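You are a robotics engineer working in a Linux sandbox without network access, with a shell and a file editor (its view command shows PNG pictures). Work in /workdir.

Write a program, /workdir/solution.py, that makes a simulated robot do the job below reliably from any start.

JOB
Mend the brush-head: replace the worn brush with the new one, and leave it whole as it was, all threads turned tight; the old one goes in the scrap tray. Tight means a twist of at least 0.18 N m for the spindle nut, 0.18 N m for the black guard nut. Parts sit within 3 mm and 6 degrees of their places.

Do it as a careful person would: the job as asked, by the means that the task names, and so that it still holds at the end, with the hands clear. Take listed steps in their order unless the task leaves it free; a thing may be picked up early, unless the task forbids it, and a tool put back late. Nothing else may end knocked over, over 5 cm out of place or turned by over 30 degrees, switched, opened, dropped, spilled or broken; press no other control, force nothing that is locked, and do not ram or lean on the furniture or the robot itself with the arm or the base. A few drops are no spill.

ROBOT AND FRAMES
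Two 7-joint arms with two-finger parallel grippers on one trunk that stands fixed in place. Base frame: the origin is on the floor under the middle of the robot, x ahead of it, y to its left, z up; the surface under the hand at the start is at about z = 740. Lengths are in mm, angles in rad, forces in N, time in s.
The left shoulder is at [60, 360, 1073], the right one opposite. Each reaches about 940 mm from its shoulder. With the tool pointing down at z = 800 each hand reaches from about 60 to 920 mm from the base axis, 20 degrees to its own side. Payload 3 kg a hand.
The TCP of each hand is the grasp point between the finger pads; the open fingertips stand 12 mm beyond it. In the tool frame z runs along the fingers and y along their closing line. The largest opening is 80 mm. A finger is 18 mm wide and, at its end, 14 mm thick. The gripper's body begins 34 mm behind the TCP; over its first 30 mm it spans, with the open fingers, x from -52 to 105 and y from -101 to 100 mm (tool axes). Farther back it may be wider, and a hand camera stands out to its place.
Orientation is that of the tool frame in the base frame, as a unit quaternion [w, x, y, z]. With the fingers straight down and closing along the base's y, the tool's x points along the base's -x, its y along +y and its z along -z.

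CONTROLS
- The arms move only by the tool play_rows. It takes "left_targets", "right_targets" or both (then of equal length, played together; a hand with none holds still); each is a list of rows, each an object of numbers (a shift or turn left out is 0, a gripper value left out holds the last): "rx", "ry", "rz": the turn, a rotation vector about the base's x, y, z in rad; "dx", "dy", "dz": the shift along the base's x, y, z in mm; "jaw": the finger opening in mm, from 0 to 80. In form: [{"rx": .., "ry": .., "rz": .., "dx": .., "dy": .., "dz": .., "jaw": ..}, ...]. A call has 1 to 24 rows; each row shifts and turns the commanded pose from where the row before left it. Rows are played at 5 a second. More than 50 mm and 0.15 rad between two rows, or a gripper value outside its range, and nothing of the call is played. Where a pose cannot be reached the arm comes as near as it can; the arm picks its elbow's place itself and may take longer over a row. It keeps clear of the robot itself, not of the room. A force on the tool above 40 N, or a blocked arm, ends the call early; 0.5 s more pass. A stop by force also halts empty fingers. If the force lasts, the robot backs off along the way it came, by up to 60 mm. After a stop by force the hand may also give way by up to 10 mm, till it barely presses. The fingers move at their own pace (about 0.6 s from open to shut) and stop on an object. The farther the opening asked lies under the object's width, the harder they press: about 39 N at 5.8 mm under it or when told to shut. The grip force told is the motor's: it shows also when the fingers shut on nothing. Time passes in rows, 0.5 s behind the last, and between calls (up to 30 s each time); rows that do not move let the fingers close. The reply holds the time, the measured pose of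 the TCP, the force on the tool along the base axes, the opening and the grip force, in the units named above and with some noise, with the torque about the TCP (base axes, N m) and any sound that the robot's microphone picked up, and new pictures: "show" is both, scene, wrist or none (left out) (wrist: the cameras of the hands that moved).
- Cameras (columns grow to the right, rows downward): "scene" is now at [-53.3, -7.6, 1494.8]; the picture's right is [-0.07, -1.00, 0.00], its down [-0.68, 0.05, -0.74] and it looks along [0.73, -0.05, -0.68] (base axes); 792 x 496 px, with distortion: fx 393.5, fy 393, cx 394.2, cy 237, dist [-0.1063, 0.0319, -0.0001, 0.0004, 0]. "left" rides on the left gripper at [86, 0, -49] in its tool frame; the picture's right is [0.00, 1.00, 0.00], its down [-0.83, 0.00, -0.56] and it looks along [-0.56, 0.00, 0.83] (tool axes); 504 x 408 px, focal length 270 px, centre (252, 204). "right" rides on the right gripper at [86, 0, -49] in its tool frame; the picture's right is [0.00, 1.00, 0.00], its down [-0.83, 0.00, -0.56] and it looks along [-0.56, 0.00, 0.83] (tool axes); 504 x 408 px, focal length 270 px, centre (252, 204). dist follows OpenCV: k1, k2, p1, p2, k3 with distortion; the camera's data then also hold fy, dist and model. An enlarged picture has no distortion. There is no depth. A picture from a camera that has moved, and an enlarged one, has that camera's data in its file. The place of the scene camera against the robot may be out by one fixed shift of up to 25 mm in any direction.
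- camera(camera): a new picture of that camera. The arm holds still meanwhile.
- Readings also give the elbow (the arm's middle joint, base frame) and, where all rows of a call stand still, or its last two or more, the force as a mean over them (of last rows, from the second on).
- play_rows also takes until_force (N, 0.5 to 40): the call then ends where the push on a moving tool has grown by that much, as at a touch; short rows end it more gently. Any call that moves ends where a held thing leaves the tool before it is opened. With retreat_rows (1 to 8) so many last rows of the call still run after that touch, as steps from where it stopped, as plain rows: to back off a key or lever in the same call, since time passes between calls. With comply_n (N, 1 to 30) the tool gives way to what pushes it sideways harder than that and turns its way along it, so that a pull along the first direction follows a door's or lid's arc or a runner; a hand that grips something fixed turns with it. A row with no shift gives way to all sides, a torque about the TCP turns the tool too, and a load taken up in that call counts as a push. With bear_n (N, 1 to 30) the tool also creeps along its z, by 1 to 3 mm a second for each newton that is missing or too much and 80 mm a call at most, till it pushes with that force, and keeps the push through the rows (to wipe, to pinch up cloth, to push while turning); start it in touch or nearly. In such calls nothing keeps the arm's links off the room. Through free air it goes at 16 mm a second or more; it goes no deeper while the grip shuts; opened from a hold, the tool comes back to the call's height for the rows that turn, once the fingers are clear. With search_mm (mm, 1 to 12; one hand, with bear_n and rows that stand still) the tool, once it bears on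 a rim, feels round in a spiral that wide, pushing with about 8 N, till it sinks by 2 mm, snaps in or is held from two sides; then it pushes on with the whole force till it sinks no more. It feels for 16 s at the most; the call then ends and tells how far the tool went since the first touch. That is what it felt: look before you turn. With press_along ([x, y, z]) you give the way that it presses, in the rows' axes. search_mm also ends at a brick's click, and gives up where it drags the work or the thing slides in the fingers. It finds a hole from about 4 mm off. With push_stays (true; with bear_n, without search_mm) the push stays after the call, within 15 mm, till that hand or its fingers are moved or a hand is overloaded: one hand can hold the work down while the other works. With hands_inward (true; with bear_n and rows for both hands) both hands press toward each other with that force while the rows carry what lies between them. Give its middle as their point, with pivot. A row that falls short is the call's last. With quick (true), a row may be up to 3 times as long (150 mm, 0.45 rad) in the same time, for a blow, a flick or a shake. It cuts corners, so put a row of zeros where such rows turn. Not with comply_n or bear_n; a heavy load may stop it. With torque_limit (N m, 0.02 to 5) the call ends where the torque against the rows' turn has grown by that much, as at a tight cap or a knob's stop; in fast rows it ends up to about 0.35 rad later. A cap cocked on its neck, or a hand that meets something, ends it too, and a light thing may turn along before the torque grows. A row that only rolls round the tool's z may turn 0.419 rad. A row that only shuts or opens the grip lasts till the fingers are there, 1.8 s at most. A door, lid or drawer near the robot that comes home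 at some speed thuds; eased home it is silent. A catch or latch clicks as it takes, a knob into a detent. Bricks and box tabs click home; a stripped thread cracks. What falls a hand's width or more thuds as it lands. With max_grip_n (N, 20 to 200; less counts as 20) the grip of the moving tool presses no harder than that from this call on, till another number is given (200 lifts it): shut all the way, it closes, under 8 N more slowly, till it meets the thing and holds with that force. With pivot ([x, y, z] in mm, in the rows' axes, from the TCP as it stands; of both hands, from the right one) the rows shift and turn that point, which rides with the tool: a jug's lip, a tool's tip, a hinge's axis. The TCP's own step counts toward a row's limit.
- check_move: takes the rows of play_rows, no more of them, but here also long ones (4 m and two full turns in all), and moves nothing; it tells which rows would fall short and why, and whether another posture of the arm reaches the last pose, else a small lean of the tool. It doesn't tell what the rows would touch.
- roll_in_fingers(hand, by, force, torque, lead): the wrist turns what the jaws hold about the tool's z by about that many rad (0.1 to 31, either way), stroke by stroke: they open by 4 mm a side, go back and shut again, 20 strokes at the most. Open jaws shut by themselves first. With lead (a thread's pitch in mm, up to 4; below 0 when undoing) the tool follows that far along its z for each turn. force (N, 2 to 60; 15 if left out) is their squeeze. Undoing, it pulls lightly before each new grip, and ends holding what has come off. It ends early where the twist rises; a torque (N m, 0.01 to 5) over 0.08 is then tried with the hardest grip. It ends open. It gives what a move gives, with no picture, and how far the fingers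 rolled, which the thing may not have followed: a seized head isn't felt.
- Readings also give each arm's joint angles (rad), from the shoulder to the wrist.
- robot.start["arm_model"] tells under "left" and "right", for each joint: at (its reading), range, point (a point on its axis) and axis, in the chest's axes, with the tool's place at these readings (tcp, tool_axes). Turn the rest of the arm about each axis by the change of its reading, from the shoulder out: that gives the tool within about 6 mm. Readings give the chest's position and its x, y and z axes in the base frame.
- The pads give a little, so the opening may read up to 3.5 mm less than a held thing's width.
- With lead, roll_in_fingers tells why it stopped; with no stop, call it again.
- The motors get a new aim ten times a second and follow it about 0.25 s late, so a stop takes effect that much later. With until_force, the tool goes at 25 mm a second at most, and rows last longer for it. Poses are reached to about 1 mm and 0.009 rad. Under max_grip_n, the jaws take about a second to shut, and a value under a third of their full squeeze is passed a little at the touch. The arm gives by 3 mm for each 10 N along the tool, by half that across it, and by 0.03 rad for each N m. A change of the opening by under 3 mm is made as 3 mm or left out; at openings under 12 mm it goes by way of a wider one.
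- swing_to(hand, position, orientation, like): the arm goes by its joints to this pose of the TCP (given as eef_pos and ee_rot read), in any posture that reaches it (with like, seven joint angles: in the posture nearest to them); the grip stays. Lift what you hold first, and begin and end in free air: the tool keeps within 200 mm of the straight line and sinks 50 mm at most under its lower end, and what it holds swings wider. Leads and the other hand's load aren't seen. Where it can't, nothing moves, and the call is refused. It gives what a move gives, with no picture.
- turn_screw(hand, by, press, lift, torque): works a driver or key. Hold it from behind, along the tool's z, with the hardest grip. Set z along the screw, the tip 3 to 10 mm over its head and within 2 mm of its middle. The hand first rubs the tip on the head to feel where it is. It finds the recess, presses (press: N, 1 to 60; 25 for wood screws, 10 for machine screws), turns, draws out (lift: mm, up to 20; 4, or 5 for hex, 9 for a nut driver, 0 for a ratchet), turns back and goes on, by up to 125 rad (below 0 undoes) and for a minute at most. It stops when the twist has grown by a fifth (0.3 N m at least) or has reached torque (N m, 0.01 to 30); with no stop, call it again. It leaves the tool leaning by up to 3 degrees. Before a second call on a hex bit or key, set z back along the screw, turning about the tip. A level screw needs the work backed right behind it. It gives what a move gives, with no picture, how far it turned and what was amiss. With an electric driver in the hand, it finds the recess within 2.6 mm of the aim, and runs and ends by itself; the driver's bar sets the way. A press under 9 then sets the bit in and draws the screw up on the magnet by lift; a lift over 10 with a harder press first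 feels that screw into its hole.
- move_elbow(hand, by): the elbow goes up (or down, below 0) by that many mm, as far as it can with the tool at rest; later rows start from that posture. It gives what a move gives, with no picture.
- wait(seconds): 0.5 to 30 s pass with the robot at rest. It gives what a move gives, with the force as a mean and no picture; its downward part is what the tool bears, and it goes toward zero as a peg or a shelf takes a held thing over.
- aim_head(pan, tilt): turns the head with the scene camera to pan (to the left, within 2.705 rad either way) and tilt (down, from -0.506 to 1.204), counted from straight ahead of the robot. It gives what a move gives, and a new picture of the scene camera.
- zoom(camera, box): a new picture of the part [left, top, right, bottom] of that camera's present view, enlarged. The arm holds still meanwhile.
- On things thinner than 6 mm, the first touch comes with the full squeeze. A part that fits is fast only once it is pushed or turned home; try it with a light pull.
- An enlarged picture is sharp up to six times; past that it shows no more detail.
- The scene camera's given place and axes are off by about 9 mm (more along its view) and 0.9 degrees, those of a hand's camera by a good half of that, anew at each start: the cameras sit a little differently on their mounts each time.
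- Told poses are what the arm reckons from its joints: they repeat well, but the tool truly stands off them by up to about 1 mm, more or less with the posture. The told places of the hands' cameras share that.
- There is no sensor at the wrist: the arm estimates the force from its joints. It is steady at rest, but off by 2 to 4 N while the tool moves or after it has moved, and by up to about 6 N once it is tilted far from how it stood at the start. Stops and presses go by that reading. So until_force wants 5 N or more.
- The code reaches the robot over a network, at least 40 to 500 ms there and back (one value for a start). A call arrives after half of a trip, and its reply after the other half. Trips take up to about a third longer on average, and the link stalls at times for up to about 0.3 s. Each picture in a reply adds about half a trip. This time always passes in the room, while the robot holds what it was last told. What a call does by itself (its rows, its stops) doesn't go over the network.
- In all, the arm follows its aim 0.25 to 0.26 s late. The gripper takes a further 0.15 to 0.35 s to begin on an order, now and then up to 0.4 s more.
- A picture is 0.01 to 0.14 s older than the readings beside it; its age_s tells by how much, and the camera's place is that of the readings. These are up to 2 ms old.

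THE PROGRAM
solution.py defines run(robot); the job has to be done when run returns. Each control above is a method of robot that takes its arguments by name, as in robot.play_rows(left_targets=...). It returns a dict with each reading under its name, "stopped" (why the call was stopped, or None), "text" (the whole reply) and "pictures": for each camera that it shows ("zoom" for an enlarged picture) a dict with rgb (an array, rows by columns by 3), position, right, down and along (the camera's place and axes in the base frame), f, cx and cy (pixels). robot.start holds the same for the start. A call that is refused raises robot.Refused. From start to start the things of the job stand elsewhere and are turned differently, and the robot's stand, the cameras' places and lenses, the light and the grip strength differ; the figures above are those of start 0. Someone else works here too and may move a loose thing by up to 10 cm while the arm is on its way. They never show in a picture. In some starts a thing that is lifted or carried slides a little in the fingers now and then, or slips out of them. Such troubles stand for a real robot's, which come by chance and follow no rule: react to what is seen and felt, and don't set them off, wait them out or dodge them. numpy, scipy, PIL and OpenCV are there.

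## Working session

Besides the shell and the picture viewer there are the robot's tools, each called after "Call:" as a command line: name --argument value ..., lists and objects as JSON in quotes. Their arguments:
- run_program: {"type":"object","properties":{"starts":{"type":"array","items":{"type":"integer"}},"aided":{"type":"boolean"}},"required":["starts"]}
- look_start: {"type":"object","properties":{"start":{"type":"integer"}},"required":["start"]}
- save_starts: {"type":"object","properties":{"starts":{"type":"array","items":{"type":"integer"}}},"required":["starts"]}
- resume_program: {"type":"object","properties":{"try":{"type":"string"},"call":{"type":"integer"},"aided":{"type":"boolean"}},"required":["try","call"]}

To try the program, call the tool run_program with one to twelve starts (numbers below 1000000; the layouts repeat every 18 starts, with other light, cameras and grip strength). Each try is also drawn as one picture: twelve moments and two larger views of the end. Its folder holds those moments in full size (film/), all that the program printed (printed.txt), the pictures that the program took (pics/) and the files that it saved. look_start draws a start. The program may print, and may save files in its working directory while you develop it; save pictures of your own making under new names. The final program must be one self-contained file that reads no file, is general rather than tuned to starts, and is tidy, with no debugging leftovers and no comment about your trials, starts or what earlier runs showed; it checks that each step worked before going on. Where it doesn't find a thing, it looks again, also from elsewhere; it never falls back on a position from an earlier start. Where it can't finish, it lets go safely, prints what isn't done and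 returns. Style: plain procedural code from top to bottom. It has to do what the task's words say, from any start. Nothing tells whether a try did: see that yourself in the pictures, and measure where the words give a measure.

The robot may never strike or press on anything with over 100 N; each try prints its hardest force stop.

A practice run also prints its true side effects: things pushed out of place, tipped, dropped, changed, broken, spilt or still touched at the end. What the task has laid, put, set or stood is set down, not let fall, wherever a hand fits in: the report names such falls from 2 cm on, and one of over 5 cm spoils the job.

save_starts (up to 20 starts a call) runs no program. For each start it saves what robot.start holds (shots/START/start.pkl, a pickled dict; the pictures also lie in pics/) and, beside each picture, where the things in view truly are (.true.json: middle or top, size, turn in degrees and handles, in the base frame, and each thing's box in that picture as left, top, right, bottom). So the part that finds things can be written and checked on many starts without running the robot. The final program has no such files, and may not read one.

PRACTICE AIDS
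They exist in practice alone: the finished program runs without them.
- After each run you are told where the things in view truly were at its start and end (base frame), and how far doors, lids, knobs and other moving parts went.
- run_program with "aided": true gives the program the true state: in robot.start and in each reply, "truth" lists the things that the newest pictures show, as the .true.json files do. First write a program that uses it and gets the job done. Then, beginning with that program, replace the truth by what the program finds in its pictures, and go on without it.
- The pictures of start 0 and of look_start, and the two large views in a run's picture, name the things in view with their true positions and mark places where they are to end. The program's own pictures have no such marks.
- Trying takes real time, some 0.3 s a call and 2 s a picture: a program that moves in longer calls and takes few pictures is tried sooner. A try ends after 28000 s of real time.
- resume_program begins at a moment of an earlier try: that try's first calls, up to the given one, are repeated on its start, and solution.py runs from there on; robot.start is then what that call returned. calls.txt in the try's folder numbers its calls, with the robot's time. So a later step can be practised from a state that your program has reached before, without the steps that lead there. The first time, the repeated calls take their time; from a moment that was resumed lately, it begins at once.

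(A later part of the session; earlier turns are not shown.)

View /tmp/m0.png

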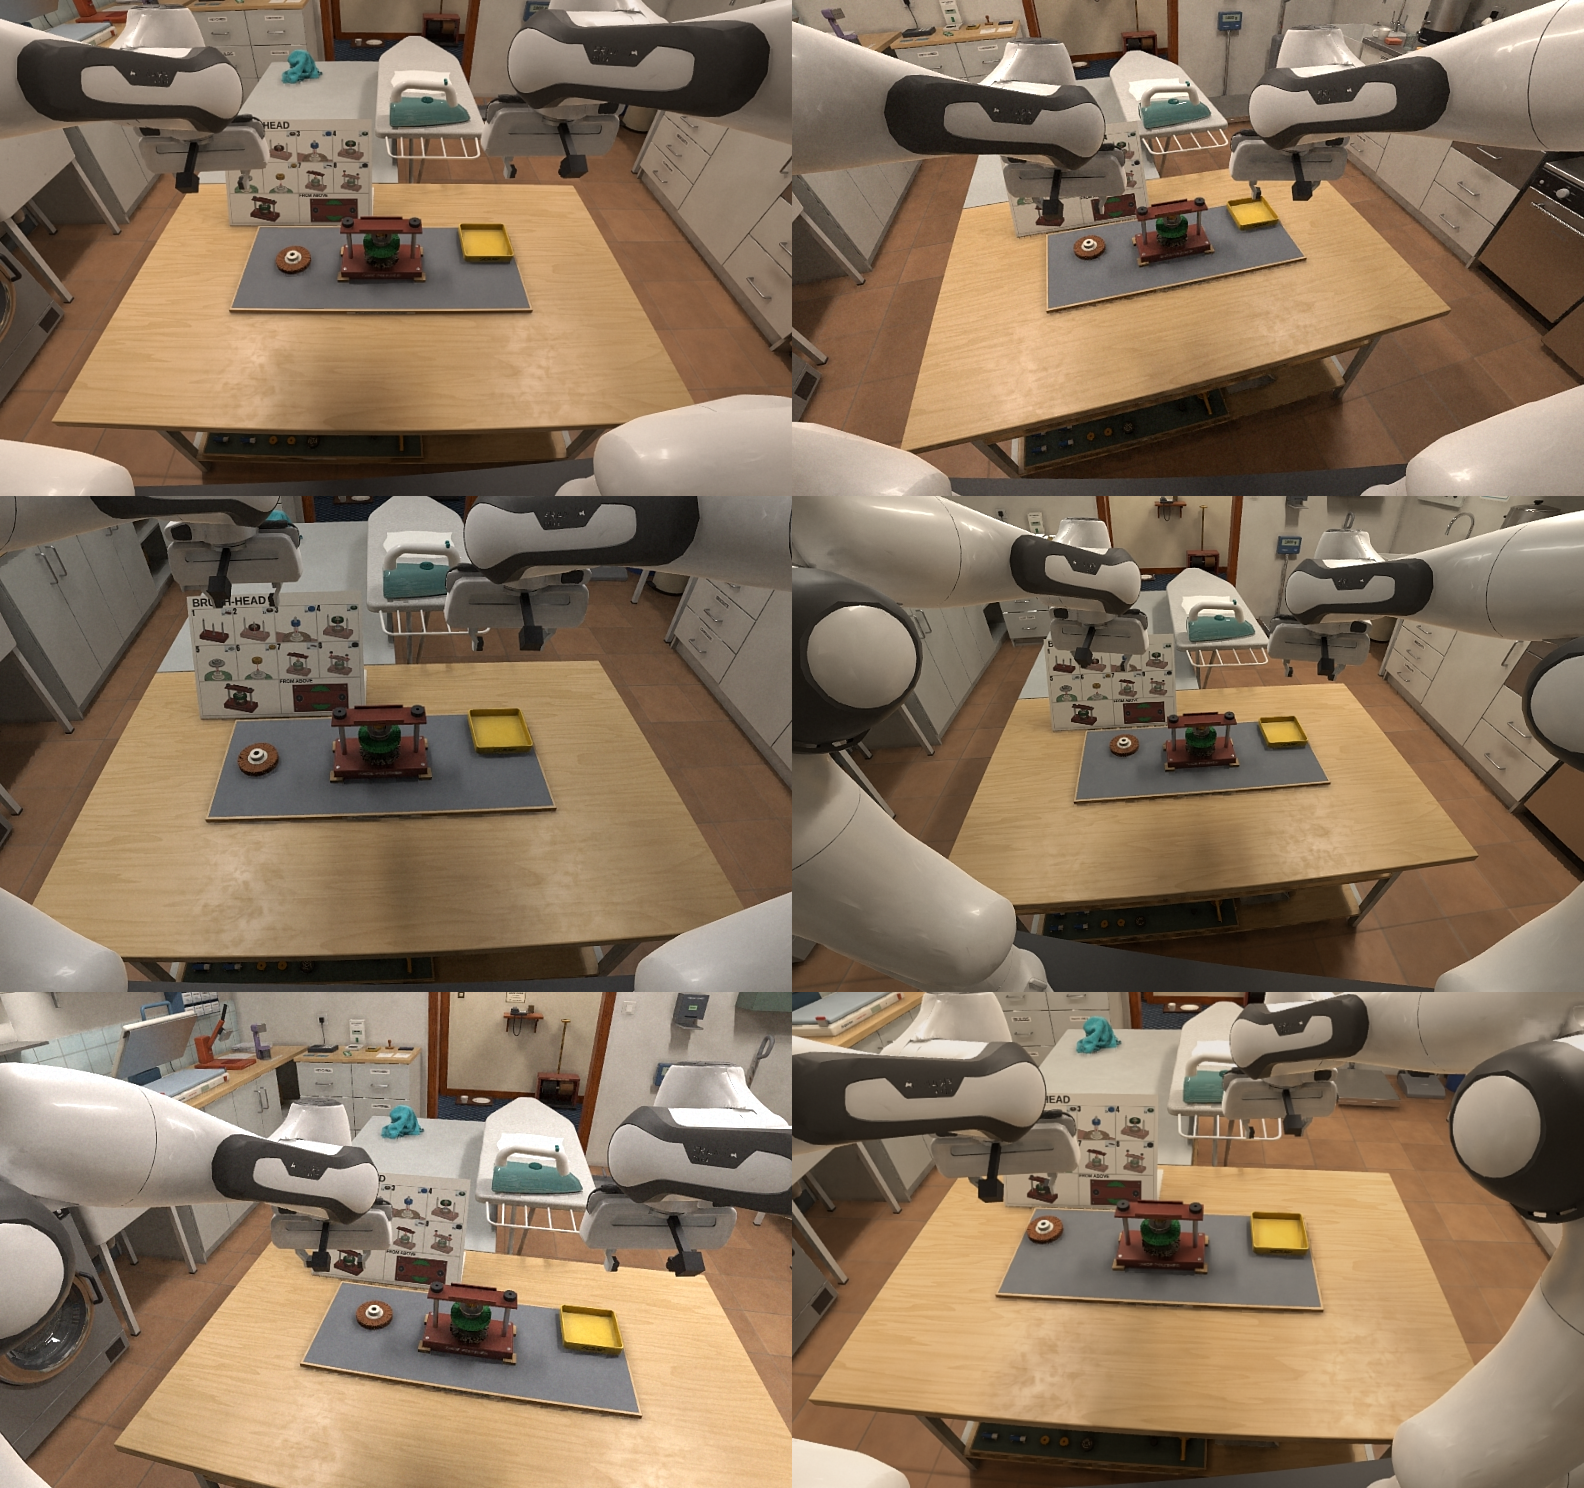

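```bash
cd /workdir; cat > solution.py <<'EOF'
import numpy as np
from PIL import Image
def run(robot):
    s=robot.start
    print(s.get('truth'))
    r=robot.play_rows(left_targets=[{'dy':40,'dx':-15}]*7,right_targets=[{'dy':-30}]*7, show='scene')
    print(r['text'])
    print(r.keys())
    for i,b in enumerate([[180,85,375,230],[185,105,280,170],[275,105,370,170],[185,145,280,210],[275,145,370,210],[190,175,370,230],[315,195,447,295],[225,235,295,295],[455,200,545,270]]):
        r=robot.zoom(camera='scene',box=b)
        p=r['pictures']['zoom']
        print({k:(v if k!='rgb' else v.shape) for k,v in p.items()})
        Image.fromarray(p['rgb']).save(f'z{i}.png')
EOF
```

```text
(no output)
```

Call:
run_program --starts '[2]' --aided true

```text
start 2: the program ran to its end; ended at 7 s after 10 calls; force stops 0; side effects: none; picture: runs/002_start2/film.png
truly, at the start (base frame, mm): new brush middle [630.0, 284.0, 766.0], turned 67.0 degrees; green brush middle [626.0, 10.0, 840.0], turned -89.0 degrees; steel flange middle [626.0, 10.0, 859.0], turned -89.0 degrees; brush guard middle [626.0, 10.0, 891.0], turned -89.0 degrees; spindle nut middle [626.0, 10.0, 872.0], turned -89.0 degrees; black guard nut middle [624.0, 88.0, 897.0], turned -89.0 degrees; black guard nut middle [628.0, -68.0, 897.0], turned -89.0 degrees; worn brush middle [626.0, 10.0, 800.0], turned -89.0 degrees; scrap tray top [708.0, -268.0, 756.0], turned -89.0 degrees; scrap tray middle [708.0, -268.0, 764.0], turned -89.0 degrees; polisher gearbox middle [626.0, 10.0, 826.0], turned -89.0 degrees; brush-head leaflet middle [885.0, 262.0, 873.0], turned -89.0 degrees; polisher kit board middle [631.0, 10.0, 751.0], turned -89.0 degrees
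truly, at the end (base frame, mm): new brush middle [630.0, 284.0, 766.0], turned 67.0 degrees; green brush middle [626.0, 10.0, 840.0], turned -89.0 degrees; steel flange middle [626.0, 10.0, 859.0], turned -89.0 degrees; brush guard middle [626.0, 10.0, 891.0], turned -89.0 degrees; spindle nut middle [626.0, 10.0, 872.0], turned -89.0 degrees; black guard nut middle [624.0, 88.0, 897.0], turned -89.0 degrees; black guard nut middle [628.0, -68.0, 897.0], turned -89.0 degrees; worn brush middle [626.0, 10.0, 800.0], turned -89.0 degrees; scrap tray top [708.0, -268.0, 756.0], turned -89.0 degrees; scrap tray middle [708.0, -268.0, 764.0], turned -89.0 degrees
st axes', 'head pan, tilt', 'truth', 'pictures'])
{'position': array([-5.4900e+01, -7.0000e-01,  1.4918e+03]), 'right': array([-0.0058, -1.    ,  0.    ]), 'down': array([-0.6974,  0.0041, -0.7167]), 'along': array([ 0.7167, -0.0042, -0.6974]), 'f': 1507.0, 'cx': 794.8, 'cy': 521.2, 'age_s': 0.042, 'rgb': (498, 792, 3)}
{'position': array([-5.4900e+01, -7.0000e-01,  1.4918e+03]), 'right': array([-0.0058, -1.    ,  0.    ]), 'down': array([-0.6974,  0.0041, -0.7167]), 'along': array([ 0.7167, -0.0042, -0.6974]), 'f': 3304.5, 'cx': 1597.4, 'cy': 988.9, 'age_s': 0.04, 'rgb': (498, 792, 3)}
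{'position': array([-5.4900e+01, -7.0000e-01,  1.4918e+03]), 'right': array([-0.0058, -1.    ,  0.    ]), 'down': array([-0.6974,  0.0041, -0.7167]), 'along': array([ 0.7167, -0.0042, -0.6974]), 'f': 3386.1, 'cx': 936.8, 'cy': 998.4, 'age_s': 0.025, 'rgb': (498, 792, 3)}
{'position': array([-5.4900e+01, -7.0000e-01,  1.4918e+03]), 'right': array([-0.0058, -1.    ,  0.    ]), 'down': array([-0.6974,  0.0041, -0.7167]), 'along': array([ 0.7167, -0.0042, -0.6974]), 'f': 3367.7, 'cx': 1615.9, 'cy': 699.3, 'age_s': 0.024, 'rgb': (498, 792, 3)}
{'position': array([-5.4900e+01, -7.0000e-01,  1.4918e+03]), 'right': array([-0.0058, -1.    ,  0.    ]), 'down': array([-0.6974,  0.0041, -0.7167]), 'along': array([ 0.7167, -0.0042, -0.6974]), 'f': 3428.5, 'cx': 941.5, 'cy': 701.5, 'age_s': 0.029, 'rgb': (498, 792, 3)}
{'position': array([-5.4900e+01, -7.0000e-01,  1.4918e+03]), 'right': array([-0.0058, -1.    ,  0.    ]), 'down': array([-0.6974,  0.0041, -0.7167]), 'along': array([ 0.7167, -0.0042, -0.6974]), 'f': 1950.5, 'cx': 895.4, 'cy': 400.0, 'age_s': 0.038, 'rgb': (498, 792, 3)}
{'position': array([-5.4900e+01, -7.0000e-01,  1.4918e+03]), 'right': array([-0.0058, -1.    ,  0.    ]), 'down': array([-0.6974,  0.0041, -0.7167]), 'along': array([ 0.7167, -0.0042, -0.6974]), 'f': 2256.4, 'cx': 461.9, 'cy': 208.9, 'age_s': 0.043, 'rgb': (498, 792, 3)}
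{'position': array([-5.4900e+01, -7.0000e-01,  1.4918e+03]), 'right': array([-0.0058, -1.    ,  0.    ]), 'down': array([-0.6974,  0.0041, -0.7167]), 'along': array([ 0.7167, -0.0042, -0.6974]), 'f': 3717.6, 'cx': 1505.2, 'cy': 16.4, 'age_s': 0.025, 'rgb': (498, 792, 3)}
{'position': array([-5.4900e+01, -7.0000e-01,  1.4918e+03]), 'right': array([-0.0058, -1.    ,  0.    ]), 'down': array([-0.6974,  0.0041, -0.7167]), 'along': array([ 0.7167, -0.0042, -0.6974]), 'f': 3197.5, 'cx': -353.6, 'cy': 263.2, 'age_s': 0.047, 'rgb': (498, 792, 3)}
```

```bash
cd /workdir; ls -R runs | head -60; cat runs/002_start2/printed.txt | cut -c1-3000 | head -40; cat runs/002_start2/calls.txt; cd runs/002_start2; python3 -c "
from PIL import Image
import numpy as np
ims=[np.array(Image.open(f'z{i}.png')) for i in range(9)]
Image.fromarray(np.vstack([np.hstack(ims[1:3]),np.hstack(ims[3:5]),np.hstack(ims[5:7])])).save('/tmp/a.png')
Image.fromarray(np.vstack([np.hstack([ims[0],ims[6]]),np.hstack(ims[7:9])])).save('/tmp/b.png')
"
```

```text
runs:
002_start2

runs/002_start2:
calls.txt
film
film.png
pics
printed.txt
solution.py
z0.png
z1.png
z2.png
z3.png
z4.png
z5.png
z6.png
z7.png
z8.png

runs/002_start2/film:
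00_0s.png
01_0s.png
02_0s.png
03_3s.png
04_3s.png
05_3s.png
06_3s.png
07_3s.png
08_3s.png
09_7s.png
10_7s.png
11_7s.png

runs/002_start2/pics:
000_left.json
000_left.png
000_right.json
000_right.png
000_scene.json
000_scene.png
001_scene.json
001_scene.png
002_zoom.json
002_zoom.png
003_zoom.json
003_zoom.png
004_zoom.json
004_zoom.png
005_zoom.json
005_zoom.png
006_zoom.json
006_zoom.png
007_zoom.json
007_zoom.png
008_zoom.json
008_zoom.png
009_zoom.json
009_zoom.png
010_zoom.json
[{'name': 'new brush', 'centre': [630.0, 284.0, 766.0], 'size': [88.0, 84.0, 28.0], 'yaw': 67.0, 'tilt': 0, 'foot_top_z': [752.0, 780.0]}, {'name': 'green brush', 'centre': [626.0, 10.0, 840.0], 'size': [88.0, 84.0, 28.0], 'yaw': -89.0, 'tilt': 0, 'foot_top_z': [826.0, 854.0]}, {'name': 'steel flange', 'centre': [626.0, 10.0, 859.0], 'size': [52.0, 49.0, 11.0], 'yaw': -89.0, 'tilt': 0, 'foot_top_z': [854.0, 865.0]}, {'name': 'brush guard', 'centre': [626.0, 10.0, 891.0], 'size': [190.0, 48.0, 14.0], 'yaw': -89.0, 'tilt': 0, 'foot_top_z': [884.0, 898.0]}, {'name': 'spindle nut', 'centre': [626.0, 10.0, 872.0], 'size': [32.0, 32.0, 14.0], 'yaw': -89.0, 'tilt': 0, 'foot_top_z': [865.0, 879.0]}, {'name': 'black guard nut', 'centre': [624.0, 88.0, 897.0], 'size': [28.0, 28.0, 14.0], 'yaw': -89.0, 'tilt': 0, 'foot_top_z': [890.0, 904.0]}, {'name': 'black guard nut', 'centre': [628.0, -68.0, 897.0], 'size': [28.0, 28.0, 14.0], 'yaw': -89.0, 'tilt': 0, 'foot_top_z': [890.0, 904.0]}, {'name': 'worn brush', 'centre': [626.0, 10.0, 800.0], 'size': [88.0, 84.0, 28.0], 'yaw': -89.0, 'tilt': 0, 'foot_top_z': [786.0, 814.0]}, {'name': 'scrap tray', 'top': [708.0, -268.0, 756.0], 'size': [124.0, 124.0], 'yaw': -89.0}, {'name': 'scrap tray', 'centre': [708.0, -268.0, 764.0], 'size': [130.0, 130.0, 25.0], 'yaw':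 -89.0, 'tilt': 0, 'foot_top_z': [752.0, 777.0]}, {'name': 'polisher gearbox', 'centre': [626.0, 10.0, 826.0], 'size': [200.0, 100.0, 147.0], 'yaw': -89.0, 'tilt': 0, 'foot_top_z': [752.0, 899.0]}, {'name': 'brush-head leaflet', 'centre': [885.0, 262.0, 873.0], 'size': [420.0, 193.0, 265.0], 'yaw': -89.0, 'tilt': 0, 'foot_top_z': [740.0, 1005.0]}, {'name': 'polisher kit board', 'centre': [631.0, 10.0, 751.0], 'size': [720.0, 300.0, 22.0], 'yaw': -89.0, 'tilt': 0, 'foot_top_z': [740.0, 762.0]}]
time_s: 2.8
left_eef_pos: [518.4, 501.8, 1154.2]
left_ee_rot: [-0.001, 0.0, 1.0, 0.0]
left_ft_force: [-2.9, -1.4, 1.5]
left_wrist_torque: [0.23, -0.36, -0.02]
left_width: 79.9
left_finger_force: 0.0
left_joint angles: [-0.096, -0.257, -0.185, 2.131, -0.049, 1.264, -0.26]
left_elbow: [56.8, 375.0, 1398.9]
right_eef_pos: [530.5, -405.9, 1123.4]
right_ee_rot: [0.0, 0.001, 1.0, 0.0]
right_ft_force: [-0.4, 0.8, -1.0]
right_wrist_torque: [-0.05, 0.12, 0.09]
right_width: 79.9
right_finger_force: 0.0
right_joint angles: [0.065, -0.264, -0.148, 2.22, -0.042, 1.182, -0.063]
right_elbow: [57.0, -372.1, 1399.0]
left joints allow a turn about the tool's z of: [3.491, -2.443]
right joints allow a turn about the tool's z of: [2.094, -3.665]
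chest position: [-0.1, -0.0, 1072.9]
chest axes: [[1.0, 0.0, 0.0001], [0.0, 1.0, 0.0], [-0.0001, 0.0, 1.0]]
head pan, tilt: [-0.005, 0.771]
dict_keys(['stopped', 'text', 'time_s', 'left_eef_pos', 'left_ee_rot', 'left_ft_force', 'left_wrist_torque', 'left_width', 'left_finger_force', 'left_joint angles', 'left_elbow', 'right_eef_pos', 'right_ee_rot', 'right_ft_force', 'right_wrist_torque', 'right_width', 'right_finger_force', 'right_joint angles', 'right_elbow', "left joints allow a turn about the tool's z of", "right joints allow a turn about the tool's z of", 'chest position', 'chest axes', 'head pan, tilt', 'truth', 'pictures'])
{'position': array([-5.4900e+01, -7.0000e-01,  1.4918e+03]), 'right': array([-0.0058, -1.    ,  0.    ]), 'down': array([-0.6974,  0.0041, -0.7167]), 'along': array([ 0.7167, -0.0042, -0.6974]), 'f': 1507.0, 'cx': 794.8, 'cy': 521.2, 'age_s': 0.042, 'rgb': (498, 792, 3)}
{'position': array([-5.4900e+01, -7.0000e-01,  1.4918e+03]), 'right': array([-0.0058, -1.    ,  0.    ]), 'down': array([-0.6974,  0.0041, -0.7167]), 'along': array([ 0.7167, -0.0042, -0.6974]), 'f': 3304.5, 'cx': 1597.4, 'cy': 988.9, 'age_s': 0.04, 'rgb': (498, 792, 3)}
{'position': array([-5.4900e+01, -7.0000e-01,  1.4918e+03]), 'right': array([-0.0058, -1.    ,  0.    ]), 'down': array([-0.6974,  0.0041, -0.7167]), 'along': array([ 0.7167, -0.0042, -0.6974]), 'f': 3386.1, 'cx': 936.8, 'cy': 998.4, 'age_s': 0.025, 'rgb': (498, 792, 3)}
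{'position': array([-5.4900e+01, -7.0000e-01,  1.4918e+03]), 'right': array([-0.0058, -1.    ,  0.    ]), 'down': array([-0.6974,  0.0041, -0.7167]), 'along': array([ 0.7167, -0.0042, -0.6974]), 'f': 3367.7, 'cx': 1615.9, 'cy': 699.3, 'age_s': 0.024, 'rgb': (498, 792, 3)}
{'position': array([-5.4900e+01, -7.0000e-01,  1.4918e+03]), 'right': array([-0.0058, -1.    ,  0.    ]), 'down': array([-0.6974,  0.0041, -0.7167]), 'along': array([ 0.7167, -0.0042, -0.6974]), 'f': 3428.5, 'cx': 941.5, 'cy': 701.5, 'age_s': 0.029, 'rgb': (498, 792, 3)}
{'position': array([-5.4900e+01, -7.0000e-01,  1.4918e+03]), 'right': array([-0.0058, -1.    ,  0.    ]), 'down': array([-0.6974,  0.0041, -0.7167]), 'along': array([ 0.7167, -0.0042, -0.6974]), 'f': 1950.5, 'cx': 895.4, 'cy': 400.0, 'age_s': 0.038, 'rgb': (498, 792, 3)}
{'position': array([-5.4900e+01, -7.0000e-01,  1.4918e+03]), 'right': array([-0.0058, -1.    ,  0.    ]), 'down': array([-0.6974,  0.0041, -0.7167]), 'along': array([ 0.7167, -0.0042, -0.6974]), 'f': 2256.4, 'cx': 461.9, 'cy': 208.9, 'age_s': 0.043, 'rgb': (498, 792, 3)}
{'position': array([-5.4900e+01, -7.0000e-01,  1.4918e+03]), 'right': array([-0.0058, -1.    ,  0.    ]), 'down': array([-0.6974,  0.0041, -0.7167]), 'along': array([ 0.7167, -0.0042, -0.6974]), 'f': 3717.6, 'cx': 1505.2, 'cy': 16.4, 'age_s': 0.025, 'rgb': (498, 792, 3)}
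{'position': array([-5.4900e+01, -7.0000e-01,  1.4918e+03]), 'right': array([-0.0058, -1.    ,  0.    ]), 'down': array([-0.6974,  0.0041, -0.7167]), 'along': array([ 0.7167, -0.0042, -0.6974]), 'f': 3197.5, 'cx': -353.6, 'cy': 263.2, 'age_s': 0.047, 'rgb': (498, 792, 3)}
1 2.8 s play_rows
2 3.0 s zoom
3 3.5 s zoom
4 4.0 s zoom
5 4.5 s zoom
6 5.0 s zoom
7 5.5 s zoom
8 6.1 s zoom
9 6.6 s zoom
10 7.2 s zoom
```

View /tmp/a.png

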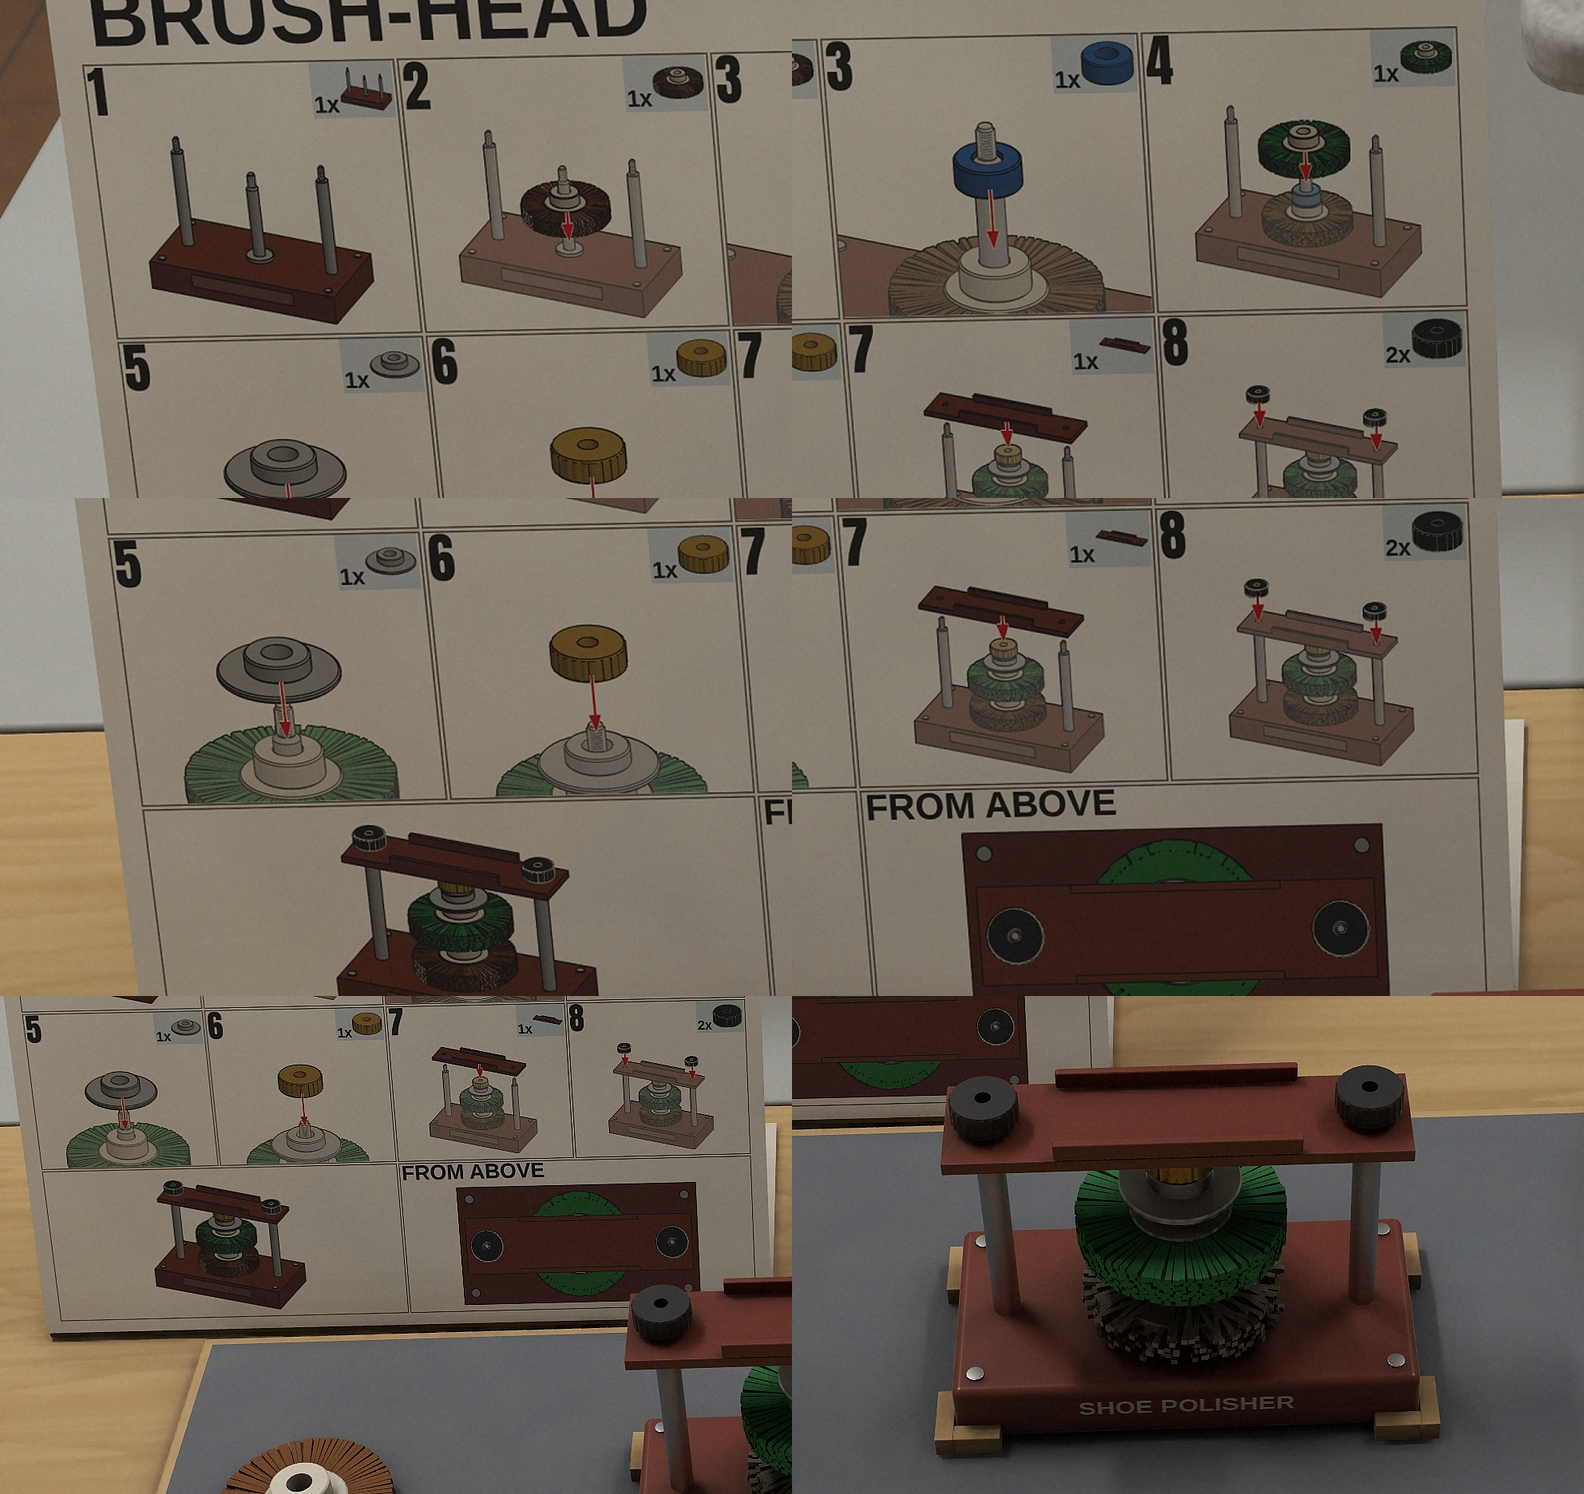

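View /tmp/b.png

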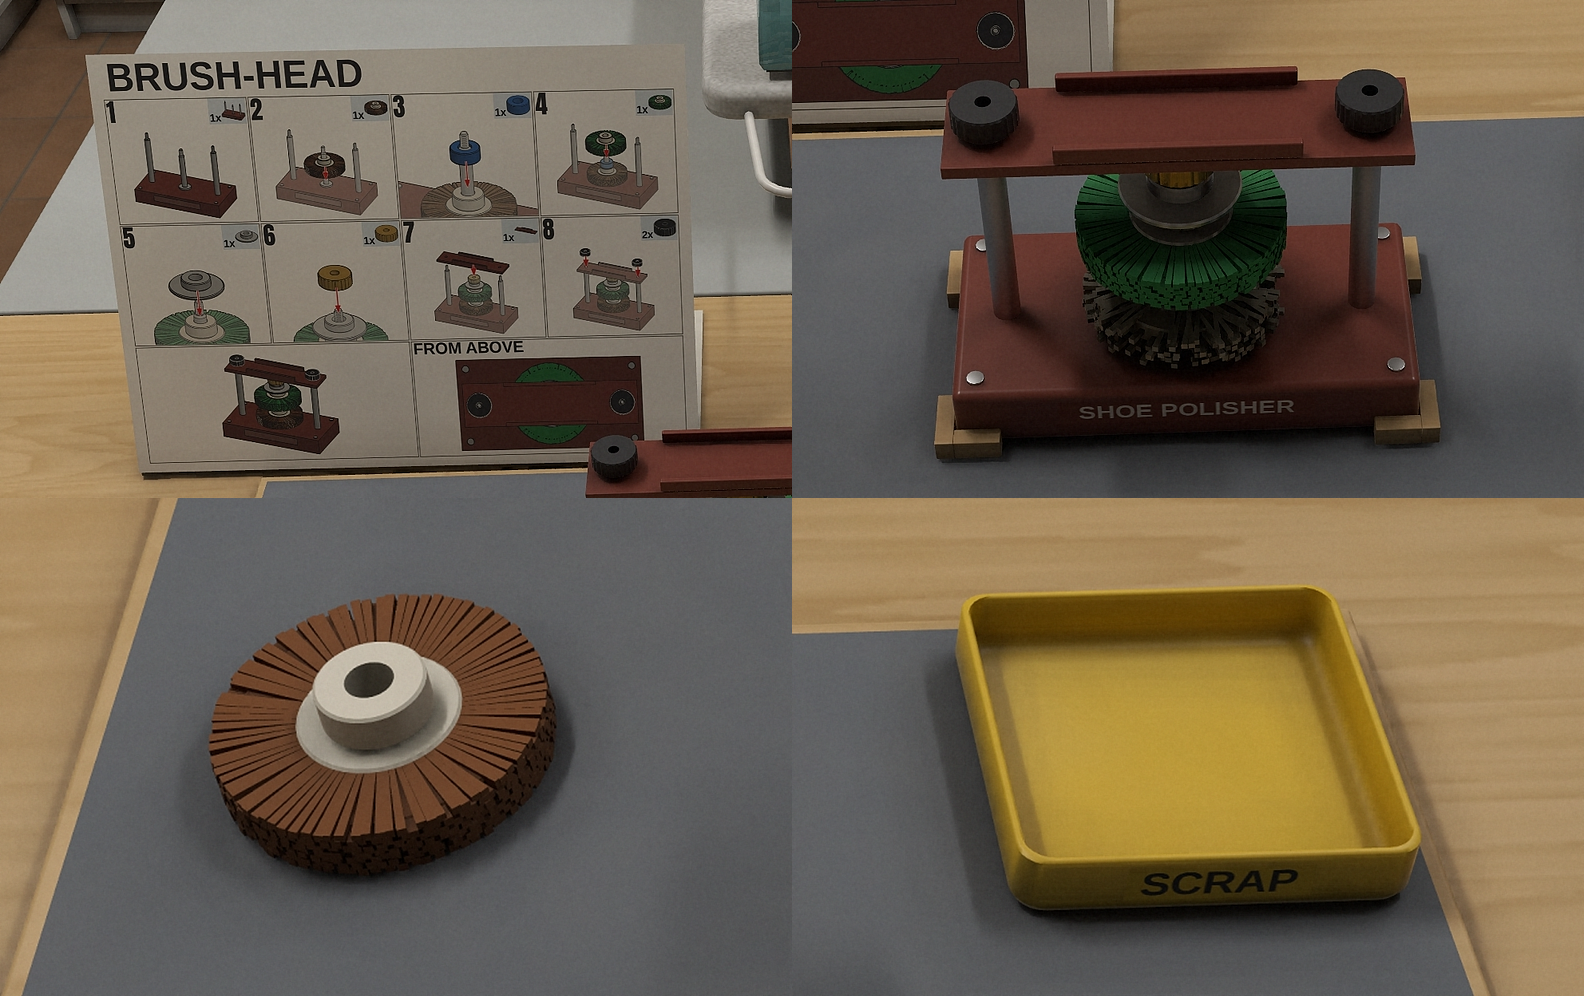

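```bash
cd /workdir; mkdir -p dev
cat > dev/lib0.py <<'EOF'
import numpy as np, pickle
from PIL import Image
from scipy.spatial.transform import Rotation as Rot
R0=np.diag([-1.,1,-1])
def down(yaw): return Rot.from_euler('z',yaw).as_matrix()@R0
class S: pass
def pose(r,h):
    q=r[h+'_ee_rot']; return np.array(r[h+'_eef_pos'],float),Rot.from_quat([q[1],q[2],q[3],q[0]]).as_matrix()
def brief(tag,r,h):
    p,R=pose(r,h)
    extra=[l for l in r['text'].split('\n') if not l.startswith(('left','right','chest','head pan','time_s'))]
    print(f"{tag}: t={r['time_s']} p={p} yaw={np.degrees(np.arctan2(-R[0,1],R[1,1])):.1f} z={np.round(R[:,2],4)} F={r[h+'_ft_force']} T={r[h+'_wrist_torque']} w={r[h+'_width']} g={r[h+'_finger_force']} j7={r[h+'_joint angles'][6]} stop={r['stopped']} {extra}")
def rows_to(r,h,p,R,step=40,astep=.14,jaw=None):
    p0,Rn=pose(r,h)
    d=np.array(p,float)-p0; w=Rot.from_matrix(R@Rn.T).as_rotvec()
    n=int(max(1,np.ceil(np.linalg.norm(d)/step),np.ceil(np.linalg.norm(w)/astep)))
    row=dict(zip(('dx','dy','dz','rx','ry','rz'),map(float,np.r_[d,w]/n)))
    if jaw is not None: row['jaw']=jaw
    return [dict(row) for _ in range(n)]
def go(robot,h,p,R,step=40,jaw=None,tag='go',**kw):
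    rows=rows_to(S.r,h,p,R,step,jaw=jaw)
    for i in range(0,len(rows),24):
        S.r=robot.play_rows(**{h+'_targets':rows[i:i+24]},**kw)
    brief(tag+str(np.round(p,1)),S.r,h)
    return S.r
def jaw(robot,h,w,**kw):
    S.r=robot.play_rows(**{h+'_targets':[{'jaw':w}]},**kw); brief('jaw',S.r,h); return S.r
def snap(robot,cam,name,box=None):
    r=robot.camera(camera=cam) if box is None else robot.zoom(camera=cam,box=box)
    p=r['pictures'][cam if box is None else 'zoom']
    Image.fromarray(p['rgb']).save(name+'.png')
    pickle.dump(r,open(name+'.pkl','wb'))
    return r
def tr(r,name): return [t for t in r['truth'] if t['name']==name]
EOF
cat > dev/t1.py <<'EOF'
def run(robot):
    S.r=robot.start
    T=robot.start
    nuts=sorted([np.array(t['centre']) for t in tr(T,'black guard nut')],key=lambda c:c[1])
    go(robot,'right',[480,-100,1000],down(0))
    # left camera looks at right hand
    Rl=Rot.from_euler('x',-0.9).as_matrix()@down(-np.pi/2)
    go(robot,'left',[480,170,1040],Rl)
    snap(robot,'left','h0')
    snap(robot,'left','h0z',[130,80,380,280])
    go(robot,'right',[480,-100,1000],down(np.pi/2))
    snap(robot,'left','h1z',[130,80,380,280])
    go(robot,'right',[480,-100,1000],down(-np.pi/2))
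    snap(robot,'left','h2z',[130,80,380,280])
    go(robot,'left',[480,350,1100],down(0))
    n=nuts[0]
    go(robot,'right',[n[0],n[1],960],down(0),jaw=40)
    snap(robot,'right','n0')
    go(robot,'right',[n[0],n[1],904],down(0),step=15)
    go(robot,'right',[n[0],n[1],904],down(0),step=15)
    snap(robot,'right','n1')
    for k in range(3):
        S.r=robot.roll_in_fingers(hand='right',by=-31,force=30,lead=-1.5)
        brief('roll',S.r,'right')
        r=snap(robot,'right',f'r{k}')
        print(tr(r,'black guard nut'))
        if S.r['right_finger_force']>5: break
EOF
cat dev/lib0.py dev/t1.py > solution.py
```

```text
(no output)
```

Call:
run_program --starts '[2]' --aided true

```text
start 2: the program ran to its end; ended at 28 s after 16 calls; force stops 0; side effects: none; picture: runs/003_start2/film.png
truly, at the start (base frame, mm): new brush middle [630.0, 284.0, 766.0], turned 67.0 degrees; green brush middle [626.0, 10.0, 840.0], turned -89.0 degrees; steel flange middle [626.0, 10.0, 859.0], turned -89.0 degrees; brush guard middle [626.0, 10.0, 891.0], turned -89.0 degrees; spindle nut middle [626.0, 10.0, 872.0], turned -89.0 degrees; black guard nut middle [624.0, 88.0, 897.0], turned -89.0 degrees; black guard nut middle [628.0, -68.0, 897.0], turned -89.0 degrees; worn brush middle [626.0, 10.0, 800.0], turned -89.0 degrees; scrap tray top [708.0, -268.0, 756.0], turned -89.0 degrees; scrap tray middle [708.0, -268.0, 764.0], turned -89.0 degrees; polisher gearbox middle [626.0, 10.0, 826.0], turned -89.0 degrees; brush-head leaflet middle [885.0, 262.0, 873.0], turned -89.0 degrees; polisher kit board middle [631.0, 10.0, 751.0], turned -89.0 degrees
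truly, at the end (base frame, mm): new brush middle [630.0, 284.0, 766.0], turned 67.0 degrees; green brush middle [626.0, 10.0, 840.0], turned -89.0 degrees; steel flange middle [626.0, 10.0, 859.0], turned -89.0 degrees; brush guard middle [626.0, 10.0, 891.0], turned -89.0 degrees; spindle nut middle [626.0, 10.0, 872.0], turned -89.0 degrees; black guard nut middle [624.0, 88.0, 897.0], turned -89.0 degrees; black guard nut middle [628.0, -68.0, 897.0], turned -89.0 degrees; worn brush middle [626.0, 10.0, 800.0], turned -89.0 degrees; scrap tray top [708.0, -268.0, 756.0], turned -89.0 degrees; polisher gearbox middle [626.0, 10.0, 826.0], turned -89.0 degrees; polisher kit board middle [631.0, 10.0, 751.0], turned -89.0 degrees; scrap tray middle [708.0, -268.0, 764.0], turned -89.0 degrees
go[ 480 -100 1000]: t=1.6 p=[ 479.4 -100.7  999.5] yaw=-0.1 z=[-0.    -0.002 -1.   ] F=[0.3, -1.8, 0.0] T=[0.21, -0.08, 0.02] w=79.9 g=0.1 j7=0.543 stop=None []
go[ 480  170 1040]: t=5.0 p=[ 479.4  169.9 1039.1] yaw=-90.0 z=[ 0.0019 -0.7842 -0.6205] F=[-1.1, 0.3, -1.1] T=[0.07, -0.22, 0.08] w=79.9 g=0.1 j7=-2.103 stop=None []
go[ 480 -100 1000]: t=8.7 p=[ 479.7 -100.3  999.5] yaw=90.6 z=[-0.0028 -0.0028 -1.    ] F=[0.5, -0.2, 1.3] T=[0.07, 0.15, 0.05] w=79.9 g=0.1 j7=-1.038 stop=None []
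go[ 480 -100 1000]: t=16.7 p=[ 479.7 -100.5  999.7] yaw=-90.3 z=[-0.0014 -0.0014 -1.    ] F=[0.2, 0.6, -0.7] T=[-0.17, 0.05, 0.14] w=79.9 g=0.2 j7=-3.381 stop=None []
go[ 480  350 1100]: t=20.3 p=[ 479.7  350.3 1100.3] yaw=0.2 z=[-0.004 -0.002 -1.   ] F=[-1.9, 1.3, -0.4] T=[0.02, -0.25, -0.05] w=79.9 g=0.0 j7=-0.061 stop=None []
go[628. -68. 960.]: t=21.9 p=[509.9 -92.7 991.4] yaw=-72.0 z=[-0.0024 -0.0032 -1.    ] F=[-0.2, 0.2, 0.5] T=[-0.03, -0.03, 0.05] w=40.0 g=0.0 j7=-3.641 stop=None []
go[628. -68. 904.]: t=23.0 p=[509.9 -92.8 991.6] yaw=-72.0 z=[-0.0024 -0.0032 -1.    ] F=[-0.2, 0.2, 0.5] T=[-0.04, -0.03, 0.05] w=40.0 g=0.0 j7=-3.639 stop=None []
go[628. -68. 904.]: t=23.9 p=[509.8 -91.8 991.5] yaw=-71.4 z=[-0.0023 -0.0032 -1.    ] F=[-0.3, -0.6, 0.1] T=[0.07, 0.06, 0.04] w=40.0 g=0.0 j7=-3.648 stop=None []
roll: t=27.5 p=[509.1 -91.9 990.7] yaw=-71.6 z=[-7.0e-04 -4.4e-03 -1.0e+00] F=[-0.8, -1.3, 0.1] T=[0.22, 0.07, 0.12] w=0.0 g=5.8 j7=-3.646 stop=the jaws are shut, and hold nothing ['fingers rolled: 0.0', 'strokes: 0', 'stopped: the jaws are shut, and hold nothing']
[{'name': 'black guard nut', 'centre': [624.0, 88.0, 897.0], 'size': [28.0, 28.0, 14.0], 'yaw': -89.0, 'tilt': 0, 'foot_top_z': [890.0, 904.0]}, {'name': 'black guard nut', 'centre': [628.0, -68.0, 897.0], 'size': [28.0, 28.0, 14.0], 'yaw': -89.0, 'tilt': 0, 'foot_top_z': [890.0, 904.0]}]
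```

```bash
cd /workdir; cat > dev/mont.py <<'EOF'
import sys,glob
from PIL import Image, ImageDraw
# usage: mont.py out cols scale files...
out,cols,sc=sys.argv[1],int(sys.argv[2]),float(sys.argv[3]); fs=sys.argv[4:]
ims=[Image.open(f).convert('RGB') for f in fs]
ims=[im.resize((int(im.width*sc),int(im.height*sc)),Image.LANCZOS) if sc!=1 else im for im in ims]
w=max(i.width for i in ims);h=max(i.height for i in ims)
M=Image.new('RGB',(w*cols,h*((len(ims)+cols-1)//cols)))
for k,im in enumerate(ims):
    M.paste(im,(k%cols*w,k//cols*h)); ImageDraw.Draw(M).text((k%cols*w+3,k//cols*h+3),'/'.join(fs[k].split('/')[-1:]),fill=(255,255,0))
M.save(out)
EOF
cd runs/003_start2; python3 ../../dev/mont.py /tmp/a.png 3 1 h0.png h0z.png h1z.png h2z.png n0.png r0.png
```

```text
(no output)
```

View /tmp/a.png

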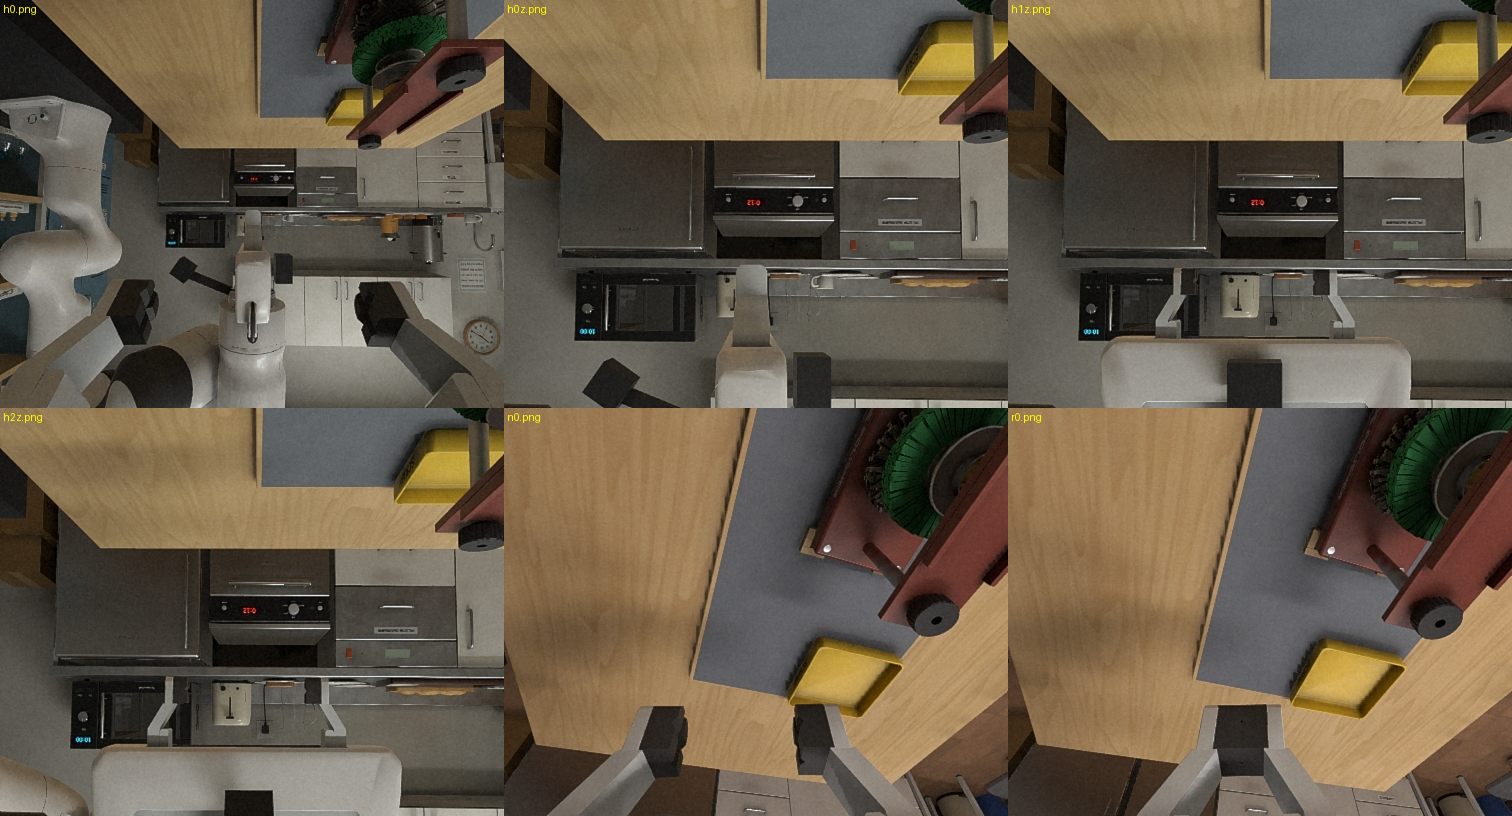

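```bash
cd /workdir
cat > dev/t1.py <<'EOF'
def run(robot):
    S.r=robot.start
    T=robot.start
    nuts=sorted([np.array(t['centre']) for t in tr(T,'black guard nut')],key=lambda c:c[1])
    n=nuts[0]
    go(robot,'right',[n[0],n[1],960],down(0.5),jaw=40)
    for k in range(2):
        S.r=robot.play_rows(right_targets=[{}]); brief('zero',S.r,'right')
    for k in range(2):
        S.r=robot.play_rows(right_targets=[{'dx':0.5}]); brief('dx',S.r,'right')
    for k in range(3): go(robot,'right',[n[0],n[1],960],down(0.5),jaw=40)
    snap(robot,'right','n0')
    go(robot,'right',[n[0],n[1],904],down(0.5),step=15)
    go(robot,'right',[n[0],n[1],904],down(0.5),step=15)
    snap(robot,'right','n1')
    for k in range(3):
        S.r=robot.roll_in_fingers(hand='right',by=-31,force=30,lead=-1.5)
        brief('roll',S.r,'right')
        r=snap(robot,'right',f'r{k}')
        print(tr(r,'black guard nut'))
        if S.r['right_finger_force']>5: break
    p,R=pose(S.r,'right')
    go(robot,'right',p+[0,0,25],R,step=10)
    snap(robot,'right','n2')
    snap(robot,'right','n2z',[152,220,352,400])
EOF
cat dev/lib0.py dev/t1.py > solution.py
```

```text
(no output)
```

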